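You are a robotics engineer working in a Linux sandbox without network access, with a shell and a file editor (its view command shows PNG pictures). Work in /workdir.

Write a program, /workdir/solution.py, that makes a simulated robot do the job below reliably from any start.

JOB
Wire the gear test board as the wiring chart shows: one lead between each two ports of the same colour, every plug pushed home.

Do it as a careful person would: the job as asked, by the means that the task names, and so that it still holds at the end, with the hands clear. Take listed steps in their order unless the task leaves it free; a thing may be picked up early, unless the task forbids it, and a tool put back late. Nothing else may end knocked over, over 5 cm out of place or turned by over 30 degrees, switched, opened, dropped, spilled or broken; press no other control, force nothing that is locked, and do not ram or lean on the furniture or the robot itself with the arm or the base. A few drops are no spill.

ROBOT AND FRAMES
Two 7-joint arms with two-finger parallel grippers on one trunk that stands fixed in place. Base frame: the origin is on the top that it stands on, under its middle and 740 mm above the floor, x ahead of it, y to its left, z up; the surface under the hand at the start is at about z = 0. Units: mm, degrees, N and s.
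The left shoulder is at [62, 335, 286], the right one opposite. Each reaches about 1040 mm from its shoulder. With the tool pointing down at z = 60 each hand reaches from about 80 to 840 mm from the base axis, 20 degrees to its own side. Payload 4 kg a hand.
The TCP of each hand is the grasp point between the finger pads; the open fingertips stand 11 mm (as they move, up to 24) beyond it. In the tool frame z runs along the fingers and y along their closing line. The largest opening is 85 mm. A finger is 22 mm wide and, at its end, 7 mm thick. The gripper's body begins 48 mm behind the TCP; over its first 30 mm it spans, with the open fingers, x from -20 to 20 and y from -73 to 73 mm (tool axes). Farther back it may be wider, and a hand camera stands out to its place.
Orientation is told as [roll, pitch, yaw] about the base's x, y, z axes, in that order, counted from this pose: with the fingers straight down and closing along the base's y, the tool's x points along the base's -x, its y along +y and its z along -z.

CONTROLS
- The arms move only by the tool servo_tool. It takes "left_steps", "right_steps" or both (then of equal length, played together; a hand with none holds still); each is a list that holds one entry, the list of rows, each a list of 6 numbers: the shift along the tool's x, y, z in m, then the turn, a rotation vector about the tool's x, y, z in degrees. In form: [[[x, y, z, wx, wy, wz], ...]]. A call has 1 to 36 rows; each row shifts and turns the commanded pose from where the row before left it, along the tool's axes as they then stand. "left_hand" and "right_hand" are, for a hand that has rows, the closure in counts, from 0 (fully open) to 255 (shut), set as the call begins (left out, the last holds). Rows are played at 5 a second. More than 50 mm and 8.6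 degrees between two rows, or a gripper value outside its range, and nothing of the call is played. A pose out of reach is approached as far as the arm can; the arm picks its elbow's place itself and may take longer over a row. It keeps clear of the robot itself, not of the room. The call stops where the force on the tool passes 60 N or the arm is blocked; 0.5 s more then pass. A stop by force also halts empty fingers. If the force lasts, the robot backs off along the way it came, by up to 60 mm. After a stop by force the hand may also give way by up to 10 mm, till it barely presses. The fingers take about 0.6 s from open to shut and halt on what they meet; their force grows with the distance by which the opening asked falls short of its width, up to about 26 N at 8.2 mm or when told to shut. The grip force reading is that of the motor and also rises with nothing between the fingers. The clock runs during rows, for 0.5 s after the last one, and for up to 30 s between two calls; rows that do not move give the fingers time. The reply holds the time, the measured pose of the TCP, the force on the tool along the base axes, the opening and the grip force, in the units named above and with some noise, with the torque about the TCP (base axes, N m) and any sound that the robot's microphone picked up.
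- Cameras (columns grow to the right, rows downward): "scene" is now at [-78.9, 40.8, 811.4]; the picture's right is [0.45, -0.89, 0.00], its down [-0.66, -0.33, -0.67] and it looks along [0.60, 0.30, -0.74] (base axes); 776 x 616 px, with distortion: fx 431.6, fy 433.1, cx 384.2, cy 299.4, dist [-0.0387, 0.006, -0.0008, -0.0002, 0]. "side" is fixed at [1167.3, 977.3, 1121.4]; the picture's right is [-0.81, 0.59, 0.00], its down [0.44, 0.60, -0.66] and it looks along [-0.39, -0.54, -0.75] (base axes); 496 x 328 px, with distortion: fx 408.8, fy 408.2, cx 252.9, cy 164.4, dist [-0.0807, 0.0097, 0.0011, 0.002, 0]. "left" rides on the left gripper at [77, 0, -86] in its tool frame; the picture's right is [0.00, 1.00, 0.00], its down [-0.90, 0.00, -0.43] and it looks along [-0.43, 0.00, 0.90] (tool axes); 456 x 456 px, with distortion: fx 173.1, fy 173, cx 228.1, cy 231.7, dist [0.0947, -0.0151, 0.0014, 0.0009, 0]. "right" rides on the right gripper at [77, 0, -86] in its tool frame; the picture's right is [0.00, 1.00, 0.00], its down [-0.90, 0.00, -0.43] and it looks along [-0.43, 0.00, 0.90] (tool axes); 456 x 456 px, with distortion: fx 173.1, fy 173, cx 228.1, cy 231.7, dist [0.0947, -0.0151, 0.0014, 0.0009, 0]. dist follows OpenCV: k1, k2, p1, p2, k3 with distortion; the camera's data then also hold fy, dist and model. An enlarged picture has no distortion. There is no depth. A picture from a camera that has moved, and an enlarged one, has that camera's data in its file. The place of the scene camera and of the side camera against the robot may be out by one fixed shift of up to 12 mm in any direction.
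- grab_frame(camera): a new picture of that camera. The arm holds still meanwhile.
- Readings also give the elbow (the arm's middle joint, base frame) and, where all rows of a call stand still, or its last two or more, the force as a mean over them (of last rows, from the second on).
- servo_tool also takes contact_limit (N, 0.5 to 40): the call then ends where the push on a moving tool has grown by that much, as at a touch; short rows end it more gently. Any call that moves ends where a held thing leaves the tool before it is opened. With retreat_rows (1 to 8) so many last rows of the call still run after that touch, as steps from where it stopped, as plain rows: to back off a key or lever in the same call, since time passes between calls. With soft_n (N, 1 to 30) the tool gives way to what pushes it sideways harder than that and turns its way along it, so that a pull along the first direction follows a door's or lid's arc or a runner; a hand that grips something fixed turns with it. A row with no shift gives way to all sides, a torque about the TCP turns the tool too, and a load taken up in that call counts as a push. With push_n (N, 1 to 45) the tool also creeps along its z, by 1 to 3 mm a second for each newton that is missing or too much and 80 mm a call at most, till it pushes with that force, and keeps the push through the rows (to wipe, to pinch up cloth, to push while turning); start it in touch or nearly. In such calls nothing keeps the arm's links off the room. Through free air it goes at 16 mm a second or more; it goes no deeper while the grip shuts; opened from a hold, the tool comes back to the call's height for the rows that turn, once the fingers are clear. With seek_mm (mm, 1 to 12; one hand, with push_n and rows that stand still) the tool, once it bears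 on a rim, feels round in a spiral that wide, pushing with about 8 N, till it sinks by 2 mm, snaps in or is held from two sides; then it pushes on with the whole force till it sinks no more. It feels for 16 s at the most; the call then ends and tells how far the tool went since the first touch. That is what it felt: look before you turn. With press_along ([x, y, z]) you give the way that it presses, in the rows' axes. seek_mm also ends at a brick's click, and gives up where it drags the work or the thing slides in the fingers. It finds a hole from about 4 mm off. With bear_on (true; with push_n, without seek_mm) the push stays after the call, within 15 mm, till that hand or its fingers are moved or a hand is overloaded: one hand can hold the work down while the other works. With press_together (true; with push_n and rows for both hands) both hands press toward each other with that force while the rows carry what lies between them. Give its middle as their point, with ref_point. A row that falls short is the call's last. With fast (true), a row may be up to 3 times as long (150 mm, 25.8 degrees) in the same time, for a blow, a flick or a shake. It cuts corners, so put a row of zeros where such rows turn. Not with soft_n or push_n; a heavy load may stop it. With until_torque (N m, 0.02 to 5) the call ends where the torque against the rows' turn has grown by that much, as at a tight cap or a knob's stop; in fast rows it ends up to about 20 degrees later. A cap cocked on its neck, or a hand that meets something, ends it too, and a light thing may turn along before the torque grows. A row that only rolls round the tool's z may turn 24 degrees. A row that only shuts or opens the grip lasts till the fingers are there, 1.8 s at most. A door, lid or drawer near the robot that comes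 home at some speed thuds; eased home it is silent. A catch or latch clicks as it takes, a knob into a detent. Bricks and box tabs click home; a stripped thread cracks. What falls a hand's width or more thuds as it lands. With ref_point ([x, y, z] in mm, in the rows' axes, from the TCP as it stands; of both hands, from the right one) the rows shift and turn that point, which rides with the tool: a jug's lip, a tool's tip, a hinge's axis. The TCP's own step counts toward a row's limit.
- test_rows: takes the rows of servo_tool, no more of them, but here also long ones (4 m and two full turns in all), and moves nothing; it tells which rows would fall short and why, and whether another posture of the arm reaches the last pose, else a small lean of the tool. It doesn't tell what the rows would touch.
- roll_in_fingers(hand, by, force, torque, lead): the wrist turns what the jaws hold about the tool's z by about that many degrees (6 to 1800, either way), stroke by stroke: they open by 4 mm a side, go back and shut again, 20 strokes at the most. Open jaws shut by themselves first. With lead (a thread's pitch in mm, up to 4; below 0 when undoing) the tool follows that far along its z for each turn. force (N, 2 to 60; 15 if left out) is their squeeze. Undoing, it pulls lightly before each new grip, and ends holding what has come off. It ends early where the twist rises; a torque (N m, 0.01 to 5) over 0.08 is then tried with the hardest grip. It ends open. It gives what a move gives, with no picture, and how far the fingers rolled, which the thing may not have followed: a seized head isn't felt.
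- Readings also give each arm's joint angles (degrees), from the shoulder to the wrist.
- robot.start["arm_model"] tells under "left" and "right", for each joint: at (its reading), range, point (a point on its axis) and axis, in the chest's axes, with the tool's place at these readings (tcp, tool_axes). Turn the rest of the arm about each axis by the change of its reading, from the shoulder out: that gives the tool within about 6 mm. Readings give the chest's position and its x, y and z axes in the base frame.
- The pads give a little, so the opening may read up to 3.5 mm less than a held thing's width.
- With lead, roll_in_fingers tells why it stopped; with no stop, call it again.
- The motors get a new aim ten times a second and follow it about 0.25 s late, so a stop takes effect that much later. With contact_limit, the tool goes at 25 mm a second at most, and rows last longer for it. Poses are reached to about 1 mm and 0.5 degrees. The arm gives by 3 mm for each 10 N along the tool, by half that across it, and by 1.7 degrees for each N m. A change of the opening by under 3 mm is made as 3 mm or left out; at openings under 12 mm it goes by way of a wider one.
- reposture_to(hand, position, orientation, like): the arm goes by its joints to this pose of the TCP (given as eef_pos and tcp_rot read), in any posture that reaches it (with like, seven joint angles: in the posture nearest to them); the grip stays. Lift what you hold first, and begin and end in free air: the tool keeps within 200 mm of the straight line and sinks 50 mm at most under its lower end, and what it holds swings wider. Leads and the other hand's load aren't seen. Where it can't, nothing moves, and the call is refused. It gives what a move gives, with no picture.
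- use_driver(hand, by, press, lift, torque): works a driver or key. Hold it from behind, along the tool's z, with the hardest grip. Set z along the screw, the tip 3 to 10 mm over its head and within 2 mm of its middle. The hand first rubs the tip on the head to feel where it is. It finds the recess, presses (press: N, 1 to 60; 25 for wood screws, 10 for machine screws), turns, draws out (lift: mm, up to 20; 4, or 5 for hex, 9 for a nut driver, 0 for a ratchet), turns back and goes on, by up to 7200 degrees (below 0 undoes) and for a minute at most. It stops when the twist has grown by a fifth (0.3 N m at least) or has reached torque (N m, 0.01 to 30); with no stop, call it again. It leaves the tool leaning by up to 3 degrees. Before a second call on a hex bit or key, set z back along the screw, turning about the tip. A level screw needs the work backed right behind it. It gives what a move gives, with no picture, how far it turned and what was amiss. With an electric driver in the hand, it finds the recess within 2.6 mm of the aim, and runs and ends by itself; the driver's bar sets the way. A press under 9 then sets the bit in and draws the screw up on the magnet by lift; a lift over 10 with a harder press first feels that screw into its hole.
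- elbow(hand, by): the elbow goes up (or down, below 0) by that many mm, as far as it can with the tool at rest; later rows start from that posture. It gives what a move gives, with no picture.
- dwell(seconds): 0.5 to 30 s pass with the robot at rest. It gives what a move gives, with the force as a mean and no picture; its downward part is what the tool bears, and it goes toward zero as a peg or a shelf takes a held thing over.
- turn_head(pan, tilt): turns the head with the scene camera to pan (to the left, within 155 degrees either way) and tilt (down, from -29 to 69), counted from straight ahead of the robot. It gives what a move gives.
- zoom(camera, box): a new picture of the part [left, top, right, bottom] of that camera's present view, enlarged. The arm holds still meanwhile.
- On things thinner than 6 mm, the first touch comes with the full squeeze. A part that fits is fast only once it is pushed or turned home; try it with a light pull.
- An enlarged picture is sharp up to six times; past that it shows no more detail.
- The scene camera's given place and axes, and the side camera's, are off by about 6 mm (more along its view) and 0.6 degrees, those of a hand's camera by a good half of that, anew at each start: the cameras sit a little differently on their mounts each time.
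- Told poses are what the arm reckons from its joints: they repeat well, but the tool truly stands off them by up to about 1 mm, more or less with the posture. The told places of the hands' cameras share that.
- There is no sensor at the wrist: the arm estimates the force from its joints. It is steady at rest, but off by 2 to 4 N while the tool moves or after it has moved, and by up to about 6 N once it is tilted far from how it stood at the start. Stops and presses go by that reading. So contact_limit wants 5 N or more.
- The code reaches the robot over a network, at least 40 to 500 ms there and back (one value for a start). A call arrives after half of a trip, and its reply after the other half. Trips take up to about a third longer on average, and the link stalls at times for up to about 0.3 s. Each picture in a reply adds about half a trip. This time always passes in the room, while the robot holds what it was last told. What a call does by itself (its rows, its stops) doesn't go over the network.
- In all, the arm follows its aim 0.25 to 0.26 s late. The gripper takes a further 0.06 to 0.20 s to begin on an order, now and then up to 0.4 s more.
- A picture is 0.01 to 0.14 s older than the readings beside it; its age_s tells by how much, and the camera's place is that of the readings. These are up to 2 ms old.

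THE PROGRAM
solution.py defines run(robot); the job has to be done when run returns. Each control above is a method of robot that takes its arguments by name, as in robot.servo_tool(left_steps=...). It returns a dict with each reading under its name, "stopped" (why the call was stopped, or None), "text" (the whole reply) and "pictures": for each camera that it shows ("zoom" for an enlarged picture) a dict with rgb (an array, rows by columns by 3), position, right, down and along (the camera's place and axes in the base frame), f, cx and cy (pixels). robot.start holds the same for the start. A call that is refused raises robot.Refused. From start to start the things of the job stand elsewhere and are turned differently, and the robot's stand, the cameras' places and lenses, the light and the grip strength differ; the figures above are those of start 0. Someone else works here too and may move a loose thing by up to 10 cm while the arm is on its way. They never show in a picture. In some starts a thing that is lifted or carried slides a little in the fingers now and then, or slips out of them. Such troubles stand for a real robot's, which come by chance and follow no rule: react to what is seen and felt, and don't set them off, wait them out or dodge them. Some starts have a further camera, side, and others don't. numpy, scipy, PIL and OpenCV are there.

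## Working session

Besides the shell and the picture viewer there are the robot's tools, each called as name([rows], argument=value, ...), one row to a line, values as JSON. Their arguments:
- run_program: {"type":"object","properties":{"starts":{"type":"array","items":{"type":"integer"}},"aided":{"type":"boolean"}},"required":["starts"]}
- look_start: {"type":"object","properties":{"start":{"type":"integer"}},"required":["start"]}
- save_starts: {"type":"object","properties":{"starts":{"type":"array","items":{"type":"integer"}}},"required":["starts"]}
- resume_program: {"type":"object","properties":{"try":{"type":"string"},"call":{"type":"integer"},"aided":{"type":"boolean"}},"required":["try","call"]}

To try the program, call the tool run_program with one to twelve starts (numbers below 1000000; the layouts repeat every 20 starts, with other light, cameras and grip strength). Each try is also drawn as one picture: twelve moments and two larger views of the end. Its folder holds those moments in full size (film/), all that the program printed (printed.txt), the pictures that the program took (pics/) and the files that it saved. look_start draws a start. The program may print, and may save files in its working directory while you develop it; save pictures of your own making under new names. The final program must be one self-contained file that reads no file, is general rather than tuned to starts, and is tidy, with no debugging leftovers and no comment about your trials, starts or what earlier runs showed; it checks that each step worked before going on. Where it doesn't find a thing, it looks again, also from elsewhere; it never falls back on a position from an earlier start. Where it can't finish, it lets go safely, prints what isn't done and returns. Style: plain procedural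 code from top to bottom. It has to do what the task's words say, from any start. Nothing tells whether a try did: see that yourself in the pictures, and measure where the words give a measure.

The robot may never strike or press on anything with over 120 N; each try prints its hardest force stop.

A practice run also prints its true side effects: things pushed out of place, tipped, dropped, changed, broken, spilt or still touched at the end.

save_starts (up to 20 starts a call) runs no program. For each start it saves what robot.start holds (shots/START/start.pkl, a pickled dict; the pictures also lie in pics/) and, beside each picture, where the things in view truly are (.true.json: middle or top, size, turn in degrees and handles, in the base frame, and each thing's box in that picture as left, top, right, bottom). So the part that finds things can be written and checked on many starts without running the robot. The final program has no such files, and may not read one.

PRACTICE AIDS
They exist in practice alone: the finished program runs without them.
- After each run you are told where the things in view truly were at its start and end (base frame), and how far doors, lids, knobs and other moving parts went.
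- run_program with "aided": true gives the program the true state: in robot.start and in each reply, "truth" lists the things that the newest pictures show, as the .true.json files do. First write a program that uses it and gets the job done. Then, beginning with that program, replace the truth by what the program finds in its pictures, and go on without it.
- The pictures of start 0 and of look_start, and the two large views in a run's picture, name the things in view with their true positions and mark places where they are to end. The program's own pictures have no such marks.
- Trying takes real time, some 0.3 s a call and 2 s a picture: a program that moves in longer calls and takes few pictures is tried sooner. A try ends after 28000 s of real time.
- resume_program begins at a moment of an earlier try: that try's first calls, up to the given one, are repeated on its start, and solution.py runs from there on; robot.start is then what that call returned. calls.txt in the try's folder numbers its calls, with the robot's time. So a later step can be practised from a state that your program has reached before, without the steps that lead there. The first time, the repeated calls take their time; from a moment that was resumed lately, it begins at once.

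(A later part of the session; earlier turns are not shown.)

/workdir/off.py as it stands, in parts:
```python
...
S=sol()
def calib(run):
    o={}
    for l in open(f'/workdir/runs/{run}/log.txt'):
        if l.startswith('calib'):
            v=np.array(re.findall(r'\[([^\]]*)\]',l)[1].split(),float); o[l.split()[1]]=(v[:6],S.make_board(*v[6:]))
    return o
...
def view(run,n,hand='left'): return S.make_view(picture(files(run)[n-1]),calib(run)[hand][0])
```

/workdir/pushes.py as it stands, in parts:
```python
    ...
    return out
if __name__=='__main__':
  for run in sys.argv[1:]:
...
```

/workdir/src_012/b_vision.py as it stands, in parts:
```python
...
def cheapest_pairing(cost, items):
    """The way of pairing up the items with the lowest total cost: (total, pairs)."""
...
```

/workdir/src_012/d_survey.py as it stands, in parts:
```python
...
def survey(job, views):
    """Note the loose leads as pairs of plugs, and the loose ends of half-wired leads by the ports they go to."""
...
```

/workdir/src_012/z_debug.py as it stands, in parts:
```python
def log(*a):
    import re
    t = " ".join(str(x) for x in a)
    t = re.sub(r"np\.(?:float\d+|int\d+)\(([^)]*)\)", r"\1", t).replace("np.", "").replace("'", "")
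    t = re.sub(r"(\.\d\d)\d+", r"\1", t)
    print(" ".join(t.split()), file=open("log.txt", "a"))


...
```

```bash
cd /workdir && cat src/c_motion.py src/z_debug.py
```

```text
# ---------------------------------------------------------------- moving the arms

def tool_axes(yaw, roll=0.0, lean=0.0):
    """Fingers down with the camera toward yaw; the wrist rolls to the right of that way and leans toward it."""
    return Rotation.from_euler("ZXY", [yaw, roll, lean], degrees=True).as_matrix() * [1, -1, -1]


def tool_angles(axes):
    return Rotation.from_matrix(axes * [1, -1, -1]).as_euler("ZXY", degrees=True)


def measured_pose(job, hand):
    turn = Rotation.from_euler("xyz", job.reading[hand + "_tcp_rot"], degrees=True)
    return np.array(job.reading[hand + "_eef_pos"], float), turn.as_matrix() * [-1, 1, -1]


def rows_through(pose, waypoints):
    """Servo rows from a pose through waypoints (place, axes, mm per row)."""
    place, axes = pose
    rows = []
    for goal, goal_axes, step in waypoints:
        angles, goal_angles = tool_angles(axes), tool_angles(goal_axes)
        count = int(np.ceil(max(np.linalg.norm(goal - place) / step, abs(goal_angles - angles).sum() / 8, 1)))
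        for next_place, next_angles in zip(np.linspace(place, goal, count + 1)[1:],
                                           np.linspace(angles, goal_angles, count + 1)[1:]):
            next_axes = tool_axes(*next_angles)
            turn = Rotation.from_matrix(axes.T @ next_axes).as_rotvec(degrees=True)
            rows.append([float(v) for v in (*(next_place - place) @ axes / 1000, *turn)])
            place, axes = next_place, next_axes
    return rows


def grip_counts(opening):
    return int(np.clip(round(190 - (opening - 21.6) / 0.37), 0, 255)) if opening > 0 else 255


def move(job, hand, waypoints, opening=None, loaded=False, **options):
    """Move a hand through waypoints; tells whether it went all the way without a stop."""
    rows = rows_through(job.aim[hand], waypoints)
    if opening is not None:
        options[hand + "_hand"] = grip_counts(opening)
    for first in range(0, len(rows), 36):
        job.reading = job.robot.servo_tool(**{hand + "_steps": [rows[first:first + 36]]}, **options)
        log_move(job, hand, waypoints[-1][0], len(rows))  #DBG
        job.snaps += "snap" in job.reading["text"]
        if job.reading["stopped"]:
            job.aim[hand] = measured_pose(job, hand)
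            return False
    (goal, goal_axes, _), (place, axes) = waypoints[-1], measured_pose(job, hand)
    miss = np.linalg.norm(place - goal)
    turn = Rotation.from_matrix(goal_axes.T @ axes).as_rotvec()
    # Rows count from the commanded pose; in free air the readings are let in to keep it from drifting.
    share = 0.0 if loaded else 1.0 if miss > 2.5 else 0.4
    job.aim[hand] = goal + share * (place - goal), goal_axes @ Rotation.from_rotvec(share * turn).as_matrix()
    return loaded or miss < 8


def set_fingers(job, hand, opening):
    return move(job, hand, [(*job.aim[hand], 1)] * 3, opening=opening, loaded=True)


def lift(job, hand, height, step=25, **options):
    place, axes = job.aim[hand]
    return place[2] > height - 1 or move(job, hand, [(np.append(place[:2], height), axes, step)], **options)


def board_point(job, out, along, height):
    """The point so far in front of the board's face, so far along it from its first port, and so high."""
    return np.append((job.board.origin + out * job.board.out + along * job.board.along)[:2], height)


def board_coordinates(job, points):
    offsets = np.asarray(points) - job.board.origin
    return offsets @ job.board.out, offsets @ job.board.along


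def arm_margin(job, hand, place, axes):
    """How many mm the arm has to spare at a pose: of its reach, and between its upper arm and the chart."""
    reach = place - WRIST_TO_TCP * axes[:, 2] - SHOULDER[hand]
    distance, level = np.linalg.norm(reach), np.linalg.norm(reach[:2])
    if distance > UPPER_ARM + FOREARM or abs(wrap(tool_angles(axes)[0] - np.degrees(np.arctan2(reach[1], reach[0])))) > 150:
        return -100.0
    rise = np.arctan2(reach[2], level) + np.arccos((UPPER_ARM ** 2 + distance ** 2 - FOREARM ** 2) / (2 * UPPER_ARM * distance))
    upper_arm = np.append(np.cos(rise) * reach[:2] / level, np.sin(rise))
    chart_edge = np.linspace(board_point(job, -245, 60, 333), board_point(job, -245, 620, 333), 40) - SHOULDER[hand]
    gaps = chart_edge - np.clip(chart_edge @ upper_arm, 0, UPPER_ARM)[:, None] * upper_arm
    return min(716 - distance, np.linalg.norm(gaps, axis=1).min() - 60)


def hand_is_clear(job, place, axes):
    """Whether the hand at a pose keeps off the board, the gear parts on it, the chart and the next bench."""
    points = place + HAND_OUTLINE @ axes.T
    out, along = board_coordinates(job, points)
    on_board = (along > -45) & (along < 730)
    tops = np.max([64 * (on_board & (out < 4)), 92 * (on_board & (out < -3)), 116 * (on_board & (out < -10)),
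                   184 * ((out < -11) & (abs(along - PORT_SPACING[MECH_PORT]) < 25)),
                   (on_board & (out < -90)) * (75 - 1.76 * (out + 90)), 300 * (along > 830)], axis=0)
    return not ((tops > 0) & (points[:, 2] < tops)).any()


def make_way(job, hand):
    """Take the other hand aside, so that this one can work in front of the board."""
    other = HANDS[hand == "left"]
    if job.working == other:
        lift(job, other, LOOK_HEIGHT + 40)
        aside = board_point(job, 50, 640, 340) if other == "left" else board_point(job, 30, -260, 340)
        move(job, other, [(aside, tool_axes(0), 45)])
    job.working = hand


def go_to(job, hand, place, axes, opening=None):
    """Bring the empty hand to a pose in the free air in front of the board."""
    make_way(job, hand)
    lift(job, hand, LOOK_HEIGHT)
    return move(job, hand, [(place, axes, 40)], opening=opening)


def arm_give(job, hand, point, force):
    """The shift (mm) and turn (radians) by which the aim has to lead for the hand to push so at a point."""
    model = job.robot.start["arm_model"][hand]
    frame, shift = np.array(job.reading["chest axes"], float).T, np.array(job.reading["chest position"], float)
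    tcp = measured_pose(job, hand)[0]
    give = np.zeros((2, 3))
    for pivot, axis, start, angle, stiffness in zip(model["point"], model["axis"], model["at"],
                                                    job.reading[hand + "_joint angles"], JOINT_STIFFNESS):
        pivot, axis = frame @ pivot + shift, frame @ axis
        twist = np.cross(axis, point - pivot) @ force / 1000 / stiffness
        give += twist * np.array([np.cross(axis, tcp - pivot), axis])
        turn = Rotation.from_rotvec(axis * (angle - start), degrees=True).as_matrix()
        frame, shift = turn @ frame, turn @ (shift - pivot) + pivot
    return give


def take_view(job, hand, box):
    reply = job.robot.zoom(camera=hand, box=[int(v) for v in box])
    job.shots, job.truth = job.shots + 1, reply.get("truth")  #DBG
    return make_view(reply["pictures"]["zoom"], job.mount[hand])


def view_of(job, hand, point, half):
    """An enlarged picture round a point, half so many of the camera's pixels wide."""
    place, axes = measured_pose(job, hand)
    local = ((point - place) @ axes - CAMERA_PLACE) @ CAMERA_AXES
    camera = job.robot.start["pictures"][hand]
    pixel = np.array([camera["cx"], camera["cy"]]) + camera["f"] * local[:2] / local[2]
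    pixel = np.clip(np.rint(pixel), half, np.array(camera["rgb"].shape[1::-1]) - half)
    return take_view(job, hand, [*(pixel - half), *(pixel + half)])


# ---------------------------------------------------------------- getting ready

def raise_arms(job):
    """Both hands go up and to their own sides, with the cameras outward and the elbows on top."""
    for hand in HANDS:
        place, axes = measured_pose(job, hand)
        climb = np.array([0, 0, 440 - place[2]]) @ axes / 1000
        job.reading = job.robot.servo_tool(**{hand + "_steps": [[[*map(float, climb / 8), 0, 0, 0]] * 8]})
    for hand, place in (("right", [470, -350, 440]), ("left", [520, 335, 440])):
        job.reading = job.robot.reposture_to(hand=hand, position=place, orientation=[0, 0, 180], like=[0, 25, 0, 60, 0, 95, 0])
        job.aim[hand] = measured_pose(job, hand)


def find_board(job):
    for place in ([630, 260, 300], [680, 335, 250], [560, 150, 330], [540, 450, 350]):
        move(job, "left", [(np.array(place, float), tool_axes(0), 40)])
        job.board = spot_board([take_view(job, "left", [left, 90, left + 240, 330]) for left in (0, 216)])
        if job.board:
            return True
    return False


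def calibrate(job, hand):
    """Fit the hand camera's mount and the board's pose to the port rings, seen from several sides."""
    stations = {"left": ((110, 590, 150, 0), (75, 520, 130, -40), (75, 470, 130, 40), (125, 330, 220, 0), (70, 215, 115, 0)),
                "right": ((75, -45, 130, -40), (105, 35, 150, 0), (60, 140, 125, 40), (60, 110, 115, 0))}[hand]
    sightings = []
    for out, along, height, yaw in stations:
        place, axes = board_point(job, out, along, height), tool_axes(job.board.yaw + yaw)
        if arm_margin(job, hand, place, axes) < 0 or not go_to(job, hand, place, axes, opening=90):
            continue
        view = view_of(job, hand, board_point(job, 0, along - out * np.tan(np.radians(yaw)), PORT_HEIGHT), 100)
        for port, centre in enumerate(job.board.ports):
            ring = fit_ring(view, centre, job.board)
            if ring:
                sightings.append((view, port, project(view, ring[0])))
    if len(sightings) < 6:
        return False

    def errors(guess):
        board = make_board(*guess[6:])
        views = {id(view): make_view(view.picture, guess[:6]) for view, _, _ in sightings}
        misses = [(project(views[id(view)], board.ports[port]) - pixel) / view.f
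                  * np.linalg.norm(board.ports[port] - view.eye) / 0.3 for view, port, pixel in sightings]
        return np.concatenate([np.ravel(misses), guess[:3] / 0.5, guess[3:6] / 4, [(guess[8] - PORT_HEIGHT) / 0.3]])

    fit = least_squares(errors, [*job.mount[hand], *job.board.origin, job.board.yaw], loss="soft_l1")
    job.mount[hand], job.board_for[hand] = fit.x[:6], make_board(*fit.x[6:])
    if hand == "left":
        job.board = job.board_for[hand]
    log("calib", hand, len(sightings), [p for _, p, _ in sightings], fit.x.round(2), "rms %.2f" % (0.3 * np.sqrt(np.mean(fit.fun[:-7] ** 2))))  #DBG
    return np.median(abs(fit.fun)) < 2


def log(*a):
    import re
    t = " ".join(str(x) for x in a)
    t = re.sub(r"np\.(?:float\d+|int\d+)\(([^)]*)\)", r"\1", t).replace("np.", "").replace("'", "")
    t = re.sub(r"(\.\d\d)\d+", r"\1", t)
    print(" ".join(t.split()), file=open("log.txt", "a"))


np.set_printoptions(suppress=True)


def log_move(job, hand, goal, n):
    r = job.reading
    extra = [l for l in r['text'].split('\n') if not l.startswith(('left_', 'right_', 'chest', 'head', 'time_s', 'left joints', 'right joints'))]
    print("   ", hand[0], r['time_s'], n, "goal", np.round(goal, 1).tolist(), r[hand + '_eef_pos'], r[hand + '_tcp_rot'], 'F', r[hand + '_wrist_force'], 'op', r[hand + '_opening'],
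          'q', r[hand + '_joint angles'], 'el', r[hand + '_elbow'], r['stopped'], extra, file=open("log.txt", "a"))


def log_survey(job, views, table, plugs, anchors, cost, leads, tails):
    job.nsurvey = getattr(job, "nsurvey", 0) + 1
    grid = level_grid(table.corner, table.dark.shape, PLUG_RADIUS)
    im = np.zeros(table.dark.shape + (3,), np.uint8)
    for v in (views[0], views[2], views[1]):
        rgb, ok = colours_at(v, grid)
        im[ok] = rgb[ok]
    px = lambda P: tuple(int(v) for v in ((P[:2] - table.corner)[::-1]))
    for i, p in enumerate(plugs):
        cv2.putText(im, str(i), px(p.seen - 28 * heading(p.yaw)), 0, .4, (0, 0, 255))
    for p, col in [(l[0], (0, 255, 0)) for l in leads] + [(t, (255, 0, 255)) for t in tails.values()]:
        if p.cable is not None:
            cv2.polylines(im, [np.array([px(q) for q in slide_to_height(table.eye, p.cable, PLUG_RADIUS)])], False, col, 1)
    cv2.imwrite("s%02d.jpg" % job.nsurvey, im[:, :, ::-1])
    idx = {id(p): i for i, p in enumerate(plugs)}
    log("SURVEY", job.nsurvey, "shot", job.shots, "t", job.reading["time_s"], "plugs", len(plugs), "seated", len(job.seated), "minlike", round(min([p.likeness for p in plugs], default=9), 2),
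        "leads", [(idx[id(a)], idx[id(b)], round(cost[idx[id(a)], idx[id(b)]])) for a, b in leads],
        "tails", [(k, idx[id(p)], np.sort(cost[len(plugs) + anchors.index(job.partner[k])])[:2].round().tolist()) for k, p in tails.items()],
        "gaps", [(p, None if g is None else round(float(g), 1)) for p in range(16) for g in [standing_out(clearest_view(views, job.board.ports[p]), job.board, p)] if g is not None or p in job.seated])


def log_close(job, table, near, plug):
    log("close", job.shots, [((p.place - plug.place)[:2].round(1).tolist(), round(wrap(p.yaw - plug.yaw)), round(p.likeness, 2)) for p in near])
    cv2.imwrite("c%03d.jpg" % job.shots, (np.stack([table.black, table.dark, table.white], -1) * 255).astype(np.uint8))


def log_take(grip, touch, floor, width):
    log("take c%.1f st%d op%d%s%s touch %.1f floor %.1f width %.1f" % (grip.cost, grip.station, grip.opening, " direct" * bool(grip.direct), " beside" * bool(grip.beside), touch, floor, width),
        *([grip.point.round(), round(grip.yaw), list(vars(grip.stance).values())] if grip.station > 30 else []))


def log_held(job, centre):
    things = job.truth["things"] if isinstance(job.truth, dict) else job.truth or []
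    near = [t for t in things if t["name"] == "white plug" and np.linalg.norm(t["centre"] - centre) < 15]
    log("shot", job.shots, [((t["centre"] - centre).round(1), t.get("tilt"), t.get("yaw")) for t in near])
```

```bash
cd /workdir && cat src/d_survey.py; cat cov.py; cat build.py ed.py lgs.sh
```

```text
# ---------------------------------------------------------------- surveying and planning

def overview(job):
    """Pictures of the ports and all the leads from one point high above; it differs after a poor survey."""
    out, along, height = ((100, 320, 345), (95, 240, 325), (95, 400, 345))[job.poor_surveys % 3]
    go_to(job, "left", board_point(job, out, along, height), tool_axes(job.board.yaw, lean=-8), opening=90)
    return [take_view(job, "left", [left, 72, left + 184, 256]) for left in (0, 136, 272)]


def clearest_view(views, point):
    return min(views, key=lambda view: abs(project(view, point)[0] - view.rgb.shape[1] / 2))


def pair_ports(job, views):
    """The pairs of ports whose rings have the same colour."""
    across = np.array([-8.5, -7.5, -6.5, 6.5, 7.5, 8.5])[None, :, None] * job.board.along
    tints = []
    for centre in job.board.ports:
        colour = np.log(np.median(colours_at(clearest_view(views, centre), centre + across)[0][0], 0) + 25)
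        tints.append(colour - colour.mean())
    cost = np.linalg.norm(np.array(tints)[:, None] - tints, axis=-1)
    pairs = sorted(tuple(sorted(pair)) for pair in cheapest_pairing(cost, range(len(tints)))[1])
    log("pairs", pairs, [round(cost[p], 2) for p in pairs], "next", np.sort(cost, 1)[:, 2].min().round(2))  #DBG
    return pairs


def standing_out(view, board, port):
    """How far a plug in a port stands out beyond its seat, or None where the port is empty."""
    depths = np.arange(12, 48, 0.25)
    across = np.array([-1.5, 0, 1.5])[:, None, None] * board.along
    rgb, shown = colours_at(view, board.ports[port] + across + depths[:, None] * board.out)
    red, blue = rgb.mean(0)[:, 0], rgb.mean(0)[:, 2]
    edge = 28 + int(np.argmax([blue[k - 10:k].mean() - blue[k:k + 10].mean() for k in range(28, len(depths) - 28)]))
    barrel, boot = np.median(blue[edge - 28:edge - 4]), np.median(red[edge + 6:edge + 28])
    # The boot hides the barrel's end up to its own upper edge.
    end = slide_to_height(view.eye, board.ports[port] + depths[edge] * board.out, board.origin[2] + 3.8)
    gap = (end - board.origin) @ board.out - 2 * BARREL_HALF - SEAT_GAP
    is_plug = barrel > 2 * boot and barrel > 0.66 * np.median(red[edge - 28:edge - 4])
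    return gap if shown.all() and is_plug and gap < 11 else None


def same_plug(one, other, distance=6, turn=15):
    return np.linalg.norm(one.place - other.place) < distance and abs(wrap(one.yaw - other.yaw)) < turn


def loose_plugs(job, table):
    """The plugs in a map, without those in the ports and without what lies beyond the table's edge."""
    ported = [job.board.ports[port] + out * job.board.out for port in job.seated | job.unseated for out in (8, 14, 20, 25)]
    ported = slide_to_height(table.eye, np.reshape(ported, (-1, 3)), PLUG_RADIUS)
    return [plug for plug in find_plugs(table) if board_coordinates(job, plug.place)[0] < 310
            and not (np.linalg.norm(ported - plug.seen, axis=1) < 6).any()]


def pairing_costs(job, plugs, anchors, traces):
    """How unlike the two ends of one lead any two of the loose plugs and half-wired ports are."""
    # One more item stands in for an end that is not seen.
    cost = np.full((len(traces) + len(traces) % 2,) * 2, UNTRACED)
    for i, ends in enumerate(traces):
        for j, (value, _) in ends.items():
            back = traces[j].get(i, (UNTRACED,))[0] if i < len(plugs) else value
            cost[i, j] = cost[j, i] = min((min(value, UNTRACED) + min(back, UNTRACED)) / 2, min(value, back) + 4)
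    for (i, one), (j, other) in itertools.permutations(enumerate(plugs), 2):
        gap = other.place - one.place
        if abs(wrap(one.yaw - other.yaw)) < 8 and abs(gap @ heading(one.yaw)) < 6 and 32 < np.linalg.norm(gap) < 44:
            cost[i, j] -= 4
        if any(same_plug(one, a) and same_plug(other, b) for lead in job.leads for a, b in (lead, lead[::-1])):
            cost[i, j] -= 4
    for (i, plug), (j, port) in itertools.product(enumerate(plugs), enumerate(anchors, len(plugs))):
        if job.partner[port] in job.tails and same_plug(plug, job.tails[job.partner[port]], 15, 40):
            cost[i, j] = cost[j, i] = cost[i, j] - 4
    return cost


def survey(job, views):
    """Note the loose leads as pairs of plugs, and the loose ends of half-wired leads by the ports they go to."""
    table = job.table = table_map(views, job.board, board_point(job, -20, -180, 0), (400, 960), 1.0)
    plugs, taken = loose_plugs(job, table), job.seated | job.unseated
    anchors = [port for port in taken if job.partner[port] not in taken]
    traces = [trace_cable(table, plug.place + PLUG_HALF * heading(plug.yaw), plug.yaw, plugs) for plug in plugs]
    traces += [trace_cable(table, job.board.ports[port] + (BARREL_HALF + PLUG_HALF) * job.board.out, job.board.yaw, plugs)
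               for port in anchors]
    cost = pairing_costs(job, plugs, anchors, traces)
    pairs = [tuple(sorted(pair)) for pair in cheapest_pairing(cost, range(len(cost)))[1]]
    sure = [pair for pair in pairs if cost[pair] < UNTRACED - 2]
    # With all the plugs in sight, the two ends that are left over belong together.
    if len(plugs) + len(taken) == len(job.partner) and len(sure) >= len(pairs) - 1:
        sure = pairs
    else:
        job.poor_surveys += 1
    job.plugs, job.leads, job.tails = plugs, [], {}
    for i, j in sure:
        if i >= len(plugs) or j >= len(traces):
            continue
        cable = traces[i][j][1] if j in traces[i] else traces[j][i][1][::-1] if i in traces[j] else None
        plugs[i].cable = cable
        if j < len(plugs):
            plugs[j].cable = None if cable is None else cable[::-1]
            plugs[i].mate, plugs[j].mate = plugs[j], plugs[i]
            job.leads.append((plugs[i], plugs[j]))
        else:
            anchor = anchors[j - len(plugs)]
            plugs[i].mate = make_plug(job.board.ports[anchor] + BARREL_HALF * job.board.out, job.board.yaw)
            job.tails[job.partner[anchor]] = plugs[i]
    log_survey(job, views, table, plugs, anchors, cost, job.leads, job.tails)  #DBG


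def loop_line(job, pair):
    """Roughly where the cable of a wired pair of ports will run, seen from above."""
    first, last = PORT_SPACING[list(pair)]
    turn = np.linspace(0, np.pi, 40)
    out = 36 + (140 - 0.2 * (last - first)) * np.sin(turn) ** 0.8
    along = (first + last) / 2 - (last - first) / 2 * np.sign(np.cos(turn)) * abs(np.cos(turn)) ** 0.6
    return job.board.origin + out[:, None] * job.board.out + along[:, None] * job.board.along


def crowding(plug, line, room):
    """From 0 to 1, how close a line of points comes to a plug's barrel."""
    if line is None:
        return 0.0
    offsets = line[:, :2] - plug.place[:2]
    gaps = np.hypot(np.maximum(abs(offsets @ heading(plug.yaw)[:2] - 3) - 12, 0), offsets @ heading(plug.yaw + 90)[:2])
    return float(np.clip((room - gaps.min()) / (0.6 * room), 0, 1))


def plug_line(plug):
    return plug.place + np.linspace(-PLUG_HALF, PLUG_HALF, 9)[:, None] * heading(plug.yaw)


def hemmed_in(job, plug):
    """From 0 to 1, how little room other plugs and cables leave for the fingers at a plug."""
    others = [other for other in job.plugs if other is not plug]
    return max([crowding(plug, plug_line(other), 28) for other in others]
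               + [crowding(plug, other.cable[:40], 14) for other in others if other.cable is not None], default=0.0)


def cables_cross(one, other):
    return one.cable is not None and other.cable is not None and cdist(one.cable[:, :2], other.cable[:, :2]).min() < 5


def failures(job, plug):
    return sum(same_plug(plug, failed, 15, 30) for failed in job.setbacks)


def plan_next(job, leads, pairs):
    """The lead and pair of ports to wire next, in an order that drags little and keeps loose plugs uncovered."""
    loops = [loop_line(job, pair) for pair in pairs]
    own = np.zeros((len(leads), len(pairs)))
    covers = np.zeros((len(pairs), len(leads)))
    blocks = np.zeros((len(leads), len(leads)))
    for i, lead in enumerate(leads):
        middle = np.mean([board_coordinates(job, plug.place)[1] for plug in lead])
        for k, pair in enumerate(pairs):
            own[i, k] = ((middle - PORT_SPACING[list(pair)].mean()) / 70) ** 2
            covers[k, i] = 4 * sum(crowding(plug, loops[k], 32) for plug in lead)
        hemmed = min(hemmed_in(job, plug) for plug in lead)
        for j, other in enumerate(leads):
            if j != i:
                blocks[i, j] = 8 * hemmed * cables_cross(lead[0], other[0]) + sum(
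                    3 * crowding(plug, other[0].cable, 16) + 3 * sum(crowding(plug, plug_line(near), 24) for near in other)
                    for plug in lead)
    setbacks = [3 * sum(failures(job, plug) for plug in lead) for lead in leads]
    known = {}

    def cheapest(left, open_pairs):
        if not left or not open_pairs:
            return 0.0, None, None
        if (left, open_pairs) not in known:
            options = []
            covered = covers[:, left].sum(1)
            for i in left:
                blocked = blocks[i, left].sum() + setbacks[i] * (len(left) == len(leads))
                rest = tuple(j for j in left if j != i)
                for k in open_pairs:
                    later = cheapest(rest, tuple(m for m in open_pairs if m != k))[0]
                    options.append((own[i, k] + covered[k] - covers[k, i] + blocked + 0.98 * later, i, k))
            known[left, open_pairs] = min(options)
        return known[left, open_pairs]

    total, i, k = cheapest(tuple(range(len(leads))), tuple(range(len(pairs))))
    log("plan total %.1f own %.1f" % (total, own[i, k]), "pair", pairs[k])  #DBG
    return leads[i], pairs[k]


def first_plug(job, lead, pair):
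    """Which plug of a lead goes first, and to which port of the pair, so that its cable does not cover the other."""
    ends = sorted(lead, key=lambda plug: board_coordinates(job, plug.place)[1])
    options = []
    for plug, port, side in zip(ends, pair, (-1, 1)):
        away = side * (PORT_SPACING[port] - board_coordinates(job, plug.mate.place)[1])
        cost = max(35 - away, 0) + 0.2 * max(away - 100, 0) + 50 * hemmed_in(job, plug) + 60 * failures(job, plug)
        options.append((cost, port, plug))
    return min(options, key=lambda option: option[:2])[:0:-1]


def next_task(job):
    """The plug to take next and its port, or None; a half-wired lead is finished first, unless that keeps failing."""
    pairs = [pair for pair in job.pairs if not set(pair) & (job.seated | job.unseated)]
    if job.tails:
        port = min(job.tails, key=lambda port: job.tries[port])
        if job.tries[port] < 4 or not (job.leads and pairs):
            return job.tails[port], port
    return first_plug(job, *plan_next(job, job.leads, pairs)) if job.leads and pairs else None
from off import *
import types,sys
n=0; hits=[]; margins=[]
for d in sorted(glob.glob('runs/015_*')+glob.glob('runs/019_*')):
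    L=open(d+'/log.txt').read().split('\n')
    for i,l in enumerate(L):
        if l.startswith('SURVEY'):
            for m in re.finditer(r'\((\d+), \d+, \[(-?[\d.]+), (-?[\d.]+)\]\)',l):
                margins.append((float(m[3])-float(m[2]),d[5:],l.split()[1],m[2],m[3]))
        if l.startswith('wire'): yaw=float(re.search(r'\] (-?\d+)',l)[1])
        if l.startswith('close'):
            shot=int(l.split()[1]); c=eval(l.split(' ',2)[2])
            c=[x for x in c if np.hypot(*x[0])<12 and abs(x[1])<35]
            if len(c)!=1: continue
            im=cv2.imread(f'{d}/c{shot:03d}.jpg')/255.
            t=types.SimpleNamespace(corner=np.array([-65.,-65.]),scale=3.0)
            y=yaw+c[0][1]; seen=np.append(c[0][0],5.5)-2.0*S.heading(y)
            cov=[a for a in range(-33,9) if (S.read_map(t,im[...,0],S.plug_points(seen,y,[a-1,a,a+1],np.arange(-5,5.1)))>0.6).sum()>6]
            n+=1
            if cov: hits.append((d,shot,max(cov),len(cov),im,seen,y))
print(n,len(hits)); print(sorted(margins)[:8])
ims=[]
for d,shot,a,k,im,seen,y in hits:
    g=S.plug_points(seen,y,np.arange(-45,45,0.75),np.arange(-24,24,0.75))
    o=np.stack([S.read_map(t,im[...,c],g).reshape(64,120) for c in range(3)],-1)
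    o=np.ascontiguousarray((o*255).astype(np.uint8)); cv2.putText(o,f'{d[-2:]}#{shot} {a}',(1,10),0,.35,(255,255,255)); ims.append(cv2.copyMakeBorder(o,1,1,1,1,0,value=(90,90,90)))
while len(ims)%10: ims.append(0*ims[0])
cv2.imwrite('v/m.png',np.vstack([np.hstack(ims[i:i+10]) for i in range(0,len(ims),10)]))
import sys,glob,re
final='final' in sys.argv
t=''.join(open(f).read() for f in sorted(glob.glob('src/[a-y]_*.py')))
if final: t=''.join(l for l in t.splitlines(True) if '#DBG' not in l)
else: t+=open('src/z_debug.py').read()
for a in sys.argv:
    if a.startswith('exp='): t+='\n\n'+open(a[4:]).read()
open('solution.py','w').write(t)
compile(t,'solution.py','exec'); print(len(t.splitlines()),'lines')
def edit(f,*pairs):
    f='/workdir/src/'+f
    t=open(f).read()
    for a,b in pairs:
        assert t.count(a)==1,(f,a,t.count(a))
        t=t.replace(a,b)
    open(f,'w').write(t)
python lg.py "$@" | grep -v "^calib\|^shot\|^push home" | sed 's/minlike [0-9.]* //; s/\[left, 0, 0, 0, True_, /[L /; s/the force on the tool changed.*//; s/ \[[0-9. ]*\]$//' | cut -c1-170
```

```bash
cd /workdir && cat off.py ends.py mkexp.py takes.py lg.py; ls runs | sed 's/_start.*//' | sort | uniq -c | tail -12; nproc; ls runs/019_start39 | head -30
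```

```text
"""offline helpers: views of a run, with the run's calibration"""
import glob,json,re,numpy as np,cv2,importlib.util,subprocess
def sol():
    t=''.join(open(f).read() for f in sorted(glob.glob('/workdir/src/[a-y]_*.py')))
    import types; m=types.ModuleType('s'); exec(t,m.__dict__); m.log=lambda *a:None
    for n in ('log_survey','log_close','log_take','log_held','log_move'): setattr(m,n,m.log)
    return m
S=sol()
def calib(run):
    o={}
    for l in open(f'/workdir/runs/{run}/log.txt'):
        if l.startswith('calib'):
            v=np.array(re.findall(r'\[([^\]]*)\]',l)[1].split(),float); o[l.split()[1]]=(v[:6],S.make_board(*v[6:]))
    return o
def files(run): return sorted(glob.glob(f'/workdir/runs/{run}/pics/*_zoom.png'),key=lambda f:int(f.split('/')[-1].split('_')[0]))
def picture(f):
    p=json.load(open(f[:-4]+'.json')); p['rgb']=cv2.imread(f)[:,:,::-1]; return p
def view(run,n,hand='left'): return S.make_view(picture(files(run)[n-1]),calib(run)[hand][0])
"""ends.py RUNPREFIX : the last overview of each run, flattened onto the table"""
import sys,os
from off import *
ims=[]
for d in sorted(glob.glob(f'runs/{sys.argv[1]}_start*'),key=lambda d:int(d.split('start')[1])):
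    run=d.split('/')[1]
    if len(sys.argv)>2 and run.split('start')[1] not in sys.argv[2:]: continue
    ps=[picture(f) for f in files(run)[-3:]]
    vs=[S.make_view(p,np.zeros(6)) for p in ps]; e=vs[0].eye
    grid=S.level_grid((e[0]-200,e[1]-365),(225,760),25.0,0.9)
    im=np.zeros(grid.shape,np.uint8)
    for v in (vs[0],vs[2],vs[1]):
        rgb,ok=S.colours_at(v,grid); im[ok]=rgb[ok]
    im=np.ascontiguousarray(im[:,:,::-1]); cv2.putText(im,run,(4,im.shape[0]-6),0,.5,(0,0,255)); ims.append(im)
if len(ims)%2: ims.append(0*ims[0])
cv2.imwrite('v/m.png',np.vstack([np.hstack(ims[i:i+2]) for i in range(0,len(ims),2)]))
"""mkexp.py RUN seated unseated BODYFILE : builds a solution.py that goes on from a resumed moment"""
import sys,re,pickle,numpy as np,subprocess
run,seated,unseated,body=sys.argv[1:5]
s=pickle.load(open(f"shots/{run.split('start')[1]}/start.pkl",'rb'))
am={h:{k:np.asarray(v).tolist() for k,v in s['arm_model'][h].items() if k in('at','point','axis')} for h in('left','right')}
cam={h:{k:float(s['pictures'][h][k]) for k in('cx','cy','f')} for h in('left','right')}
cal={l.split()[1]:[float(x) for x in re.findall(r'\[([^\]]*)\]',l)[1].split()] for l in open(f'runs/{run}/log.txt') if l.startswith('calib')}
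fl=float(np.median([float(x) for x in re.findall(r'floor (-?[\d.]+)',open(f'runs/{run}/log.txt').read())]))
state=re.search(r'    job = SimpleNamespace\(robot=robot.*?\]\)\n    job.shots',open('src/e_handle.py').read(),re.S).group(0)
open('exp.py','w').write(f'''
def run(robot):
{state} = 0
    job.robot=SimpleNamespace(start=dict(arm_model={am!r},pictures={{h:dict({cam!r}[h],rgb=np.zeros((456,456,3))) for h in HANDS}}),servo_tool=robot.servo_tool,zoom=robot.zoom)
    for h,v in {cal!r}.items():
        job.mount[h]=np.array(v[:6]); job.board_for[h]=make_board(*v[6:]); job.aim[h]=measured_pose(job,h); job.table_height[h]={fl}
    job.board=job.board_for["left"]; job.seated=set([{seated}]); job.unseated=set([{unseated}])
    job.pairs=[(0,1),(2,3),(4,6),(5,7),(8,11),(9,10),(12,14),(13,15)]
    job.partner = {{port: mate for pair in job.pairs for port, mate in (pair, pair[::-1])}}
'''+''.join('    '+l for l in open(body)))
subprocess.run(['python','build.py','exp=exp.py'])
import sys,glob,re
for d in sorted(sum([glob.glob(f'runs/{p}_start*') for p in sys.argv[1:]],[])):
    L=[l.rstrip() for l in open(d+'/log.txt')]; out=[]
    for i,l in enumerate(L):
        if l.startswith('wire'): port=l.split()[1]
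        if l.startswith('close'): shot=l.split()[1]
        m=re.match(r'take c([\d.]+) st(-?\d+) op(\d+)( direct)?( beside)? touch (-?[\d.]+) floor (-?[\d.]+) width ([\d.]+)',l)
        if l.startswith('take failed'): out.append(f'p{port}#{shot} FAIL{l.split()[-1]}')
        if not m: continue
        c,st=float(m[1]),int(m[2]); res=''
        for k in L[i+1:]:
            if k.startswith(('take','SURVEY')): break
            if 'stopped in' in k and re.search(r'goal \[.*?, .*?, 75.0\]',k): res+='!'
            if k.startswith('push'): res+=k.split()[1][0].upper()
            if k.startswith('put down'): res+='d'
        if m[4] and res=='H' and c<2.5: continue
        if not m[4] and 3<=c<3.6 and res=='d' and st<12: continue
        out.append(f"p{port}#{shot} c{c:.0f} st{st}{'D'*bool(m[4])}{'b'*bool(m[5])} t{float(m[6])-float(m[7]):.0f} w{m[8]} {res}")
    if out: print(d[5:].replace('_start','/'),' | '.join(out))
import sys,re
# usage: lg.py run [from-survey [to-survey]]  compact log; routine lines are dropped unless 'all' is given
args=[a for a in sys.argv[1:] if a!='all']; full='all' in sys.argv
run=args[0]; lo=int(args[1]) if len(args)>1 else 0; hi=int(args[2]) if len(args)>2 else 999
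blocks=[[]]
for l in open(f'runs/{run}/log.txt'):
    if l.startswith('SURVEY'): blocks.append([])
    if l.startswith('    '):
        m=re.search(r'stopped in.*?: (.{0,60})',l)
        g=re.search(r'goal \[.*?, .*?, (.*?)\]',l)
        if m and not (float(g.group(1))<26 and 'changed by' in m.group(1)): blocks[-1].append('  STOP '+re.sub(r' q \[.*','',l.strip())+' '+m.group(1)[:45])
    else: blocks[-1].append(l.rstrip())
for n,b in enumerate(blocks):
    if not lo<=n<=hi or not b: continue
    t='\n'.join(b)
    routine=n>0 and t.count('\nwire')==1 and 'push home' in t and 'STOP' not in t and 'check' not in t
    if routine and not full and len(args)==1: continue
    for l in b:
        if l.startswith('SURVEY'):
            gaps=re.findall(r'\((\d+), (None|-?[\d.]+)\)',l[l.index('gaps'):])
            l=l[:l.index('gaps')]+' '.join(f'{p}:{g}' for p,g in gaps if g=='None' or float(g)>1.7)
            l=l.replace(', ',',')
        if l.startswith(('hole','plan','pairs')) and not full: continue
        if l.startswith('push home') and not full: l='push home '+l.split()[-1]
        if l.startswith('calib'): l=re.sub(r'\[[\d, ]*\]','',l,count=1)
        print(l[:230])
     12 007
      8 008
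      2 009
      4 010
      1 011
      6 012
      1 013
      1 014
     10 015
      1 017
      1 018
     12 019
2
c015.jpg
c020.jpg
c025.jpg
c030.jpg
c034.jpg
c039.jpg
c044.jpg
c049.jpg
c054.jpg
c059.jpg
c064.jpg
c069.jpg
c074.jpg
c079.jpg
c084.jpg
c089.jpg
c094.jpg
c095.jpg
c097.jpg
c102.jpg
c104.jpg
c108.jpg
c109.jpg
c110.jpg
c114.jpg
c121.jpg
calls.txt
film
film.png
log.txt
```

```bash
cd /workdir && cp -r src src_019 && cat > margins.py <<'EOF'
"""replays the surveys of runs; prints how much worse the best pairing is that gives an anchor another tail"""
import sys,types,pickle
from off import *
from collections import Counter
PAIRS=[(0,1),(2,3),(4,6),(5,7),(8,11),(9,10),(12,14),(13,15)]
def surveys(run):
    for l in open(f'runs/{run}/log.txt'):
        if l.startswith('SURVEY'):
            w=l.split(); gaps=re.findall(r'\((\d+), (None|-?[\d.]+)\)',l[l.index('gaps'):])
            yield int(w[1]),int(w[3]),int(w[9]),[int(p) for p,g in gaps]
def newjob(run):
    return types.SimpleNamespace(board=calib(run)['left'][1],seated=set(),unseated=set(),leads=[],tails={},poor_surveys=0,missing=Counter(),
        partner={p:m for pr in PAIRS for p,m in (pr,pr[::-1])},pairs=PAIRS,tries=Counter(),setbacks=[],bad_grips=[],bad_spots=[])
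if __name__=='__main__':
  for d in sum([sorted(glob.glob(f'runs/{a}*')) for a in sys.argv[1:]],[]):
    run=d[5:]; job=newjob(run); out=[]
    def hook(job,views,table,plugs,anchors,cost,leads,tails):
        tot,pairs=S.cheapest_pairing(cost,range(len(cost)))
        for k,a in enumerate(anchors,len(plugs)):
            i=[p[0]+p[1]-k for p in pairs if k in p][0]
            c=cost.copy(); c[i,k]=c[k,i]=500
            m=S.cheapest_pairing(c,range(len(c)))[0]-tot if len(c)>2 else 99
            out.append((round(float(m)),n,round(float(cost[i,k]))))
    S.log_survey=hook
    for n,shot,ns,ports in surveys(run):
        if len(ports)!=ns: out.append((-1,n,'ports?'))
        job.seated=set(ports)
        S.survey(job,[view(run,s) for s in (shot-2,shot-1,shot)])
    print(run,sorted(out)[:3],flush=True)
EOF
(python margins.py 015 > v/m15.txt 2>&1 &) ; time python margins.py 019; sleep 5; cat v/m15.txt
```

```text
019_start36 [(24, 4, 6), (31, 14, 5), (73, 8, 7)]
019_start37 [(39, 8, 5), (44, 4, 4), (45, 6, 7)]
019_start38 [(10, 14, 4), (60, 10, 4), (76, 6, 6)]
019_start39 [(28, 15, 4), (48, 7, 6), (76, 11, 7)]
019_start40 [(45, 14, 5), (72, 4, 7), (73, 6, 7)]
019_start41 [(33, 8, 5), (64, 4, 6), (74, 6, 8)]
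019_start42 [(52, 4, 5), (77, 6, 6), (78, 2, 5)]
019_start43 [(46, 11, 10), (70, 4, 9), (72, 2, 6)]
019_start44 [(46, 8, 4), (77, 2, 7), (78, 14, 6)]
019_start48 [(52, 6, 6), (54, 12, 4), (67, 4, 7)]
019_start54 [(71, 2, 5), (77, 8, 7), (77, 14, 6)]
019_start55 [(4, 4, 5), (5, 2, 4), (73, 12, 7)]
015_start25 [(9, 10, 5), (23, 2, 6), (45, 6, 3)]
015_start26 [(14, 15, 5), (65, 11, 3), (67, 9, 4)]
015_start27 [(22, 10, 4), (38, 14, 4), (79, 6, 4)]
015_start29 [(25, 4, 6), (33, 10, 4), (49, 2, 6)]
015_start30 [(70, 12, 4), (75, 6, 9), (78, 4, 5)]
015_start31 [(26, 10, 5), (40, 12, 8), (43, 6, 5)]
015_start32 [(13, 14, 3), (72, 4, 7), (73, 2, 6)]
015_start33 [(37, 10, 4), (74, 16, 3), (75, 12, 5)]
015_start34 [(62, 15, 5), (71, 2, 5), (76, 4, 7)]
015_start35 [(5, 2, 4), (5, 4, 5), (70, 13, 10)]
real	4m14.828s
user	4m10.257s
sys	0m2.584s
```

```bash
cd /workdir && python -c "
import cv2,numpy as np
fs=['runs/019_start55/s01.jpg','runs/019_start55/s02.jpg','runs/019_start55/s04.jpg']
cv2.imwrite('v/m.png',np.vstack([cv2.imread(f)[:330] for f in fs]))"; python lg.py 019_start55 1 5 | grep SURVEY
```

```text
SURVEY 1 shot 14 t 54.1 plugs 16 seated 0 minlike 1.24 leads [(0,1,0),(7,12,0),(4,9,0),(13,15,0),(2,10,0),(5,14,1),(3,6,4),(8,11,7)] tails [] 
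SURVEY 2 shot 19 t 90.4 plugs 15 seated 1 minlike 1.24 leads [(0,1,-4),(6,13,-4),(12,14,-3),(4,8,-3),(5,11,-3),(7,10,3),(3,9,4)] tails [(7,2,[4.0,8.0])] 
SURVEY 3 shot 24 t 121.4 plugs 14 seated 2 minlike 1.25 leads [(2,9,-4),(0,1,-4),(5,11,-4),(12,13,-4),(3,6,-3),(4,8,3),(7,10,5)] tails [] 
SURVEY 4 shot 30 t 183.3 plugs 13 seated 3 minlike 1.26 leads [(0,1,-4),(2,6,-4),(11,12,-3),(5,10,-3),(7,9,0),(3,8,3)] tails [(4,4,[4.0,5.0])] 
SURVEY 5 shot 35 t 230.5 plugs 12 seated 4 minlike 1.26 leads [(0,1,-4),(2,5,-4),(10,11,-4),(4,9,-3),(6,7,0),(3,8,3)] tails [] 
```

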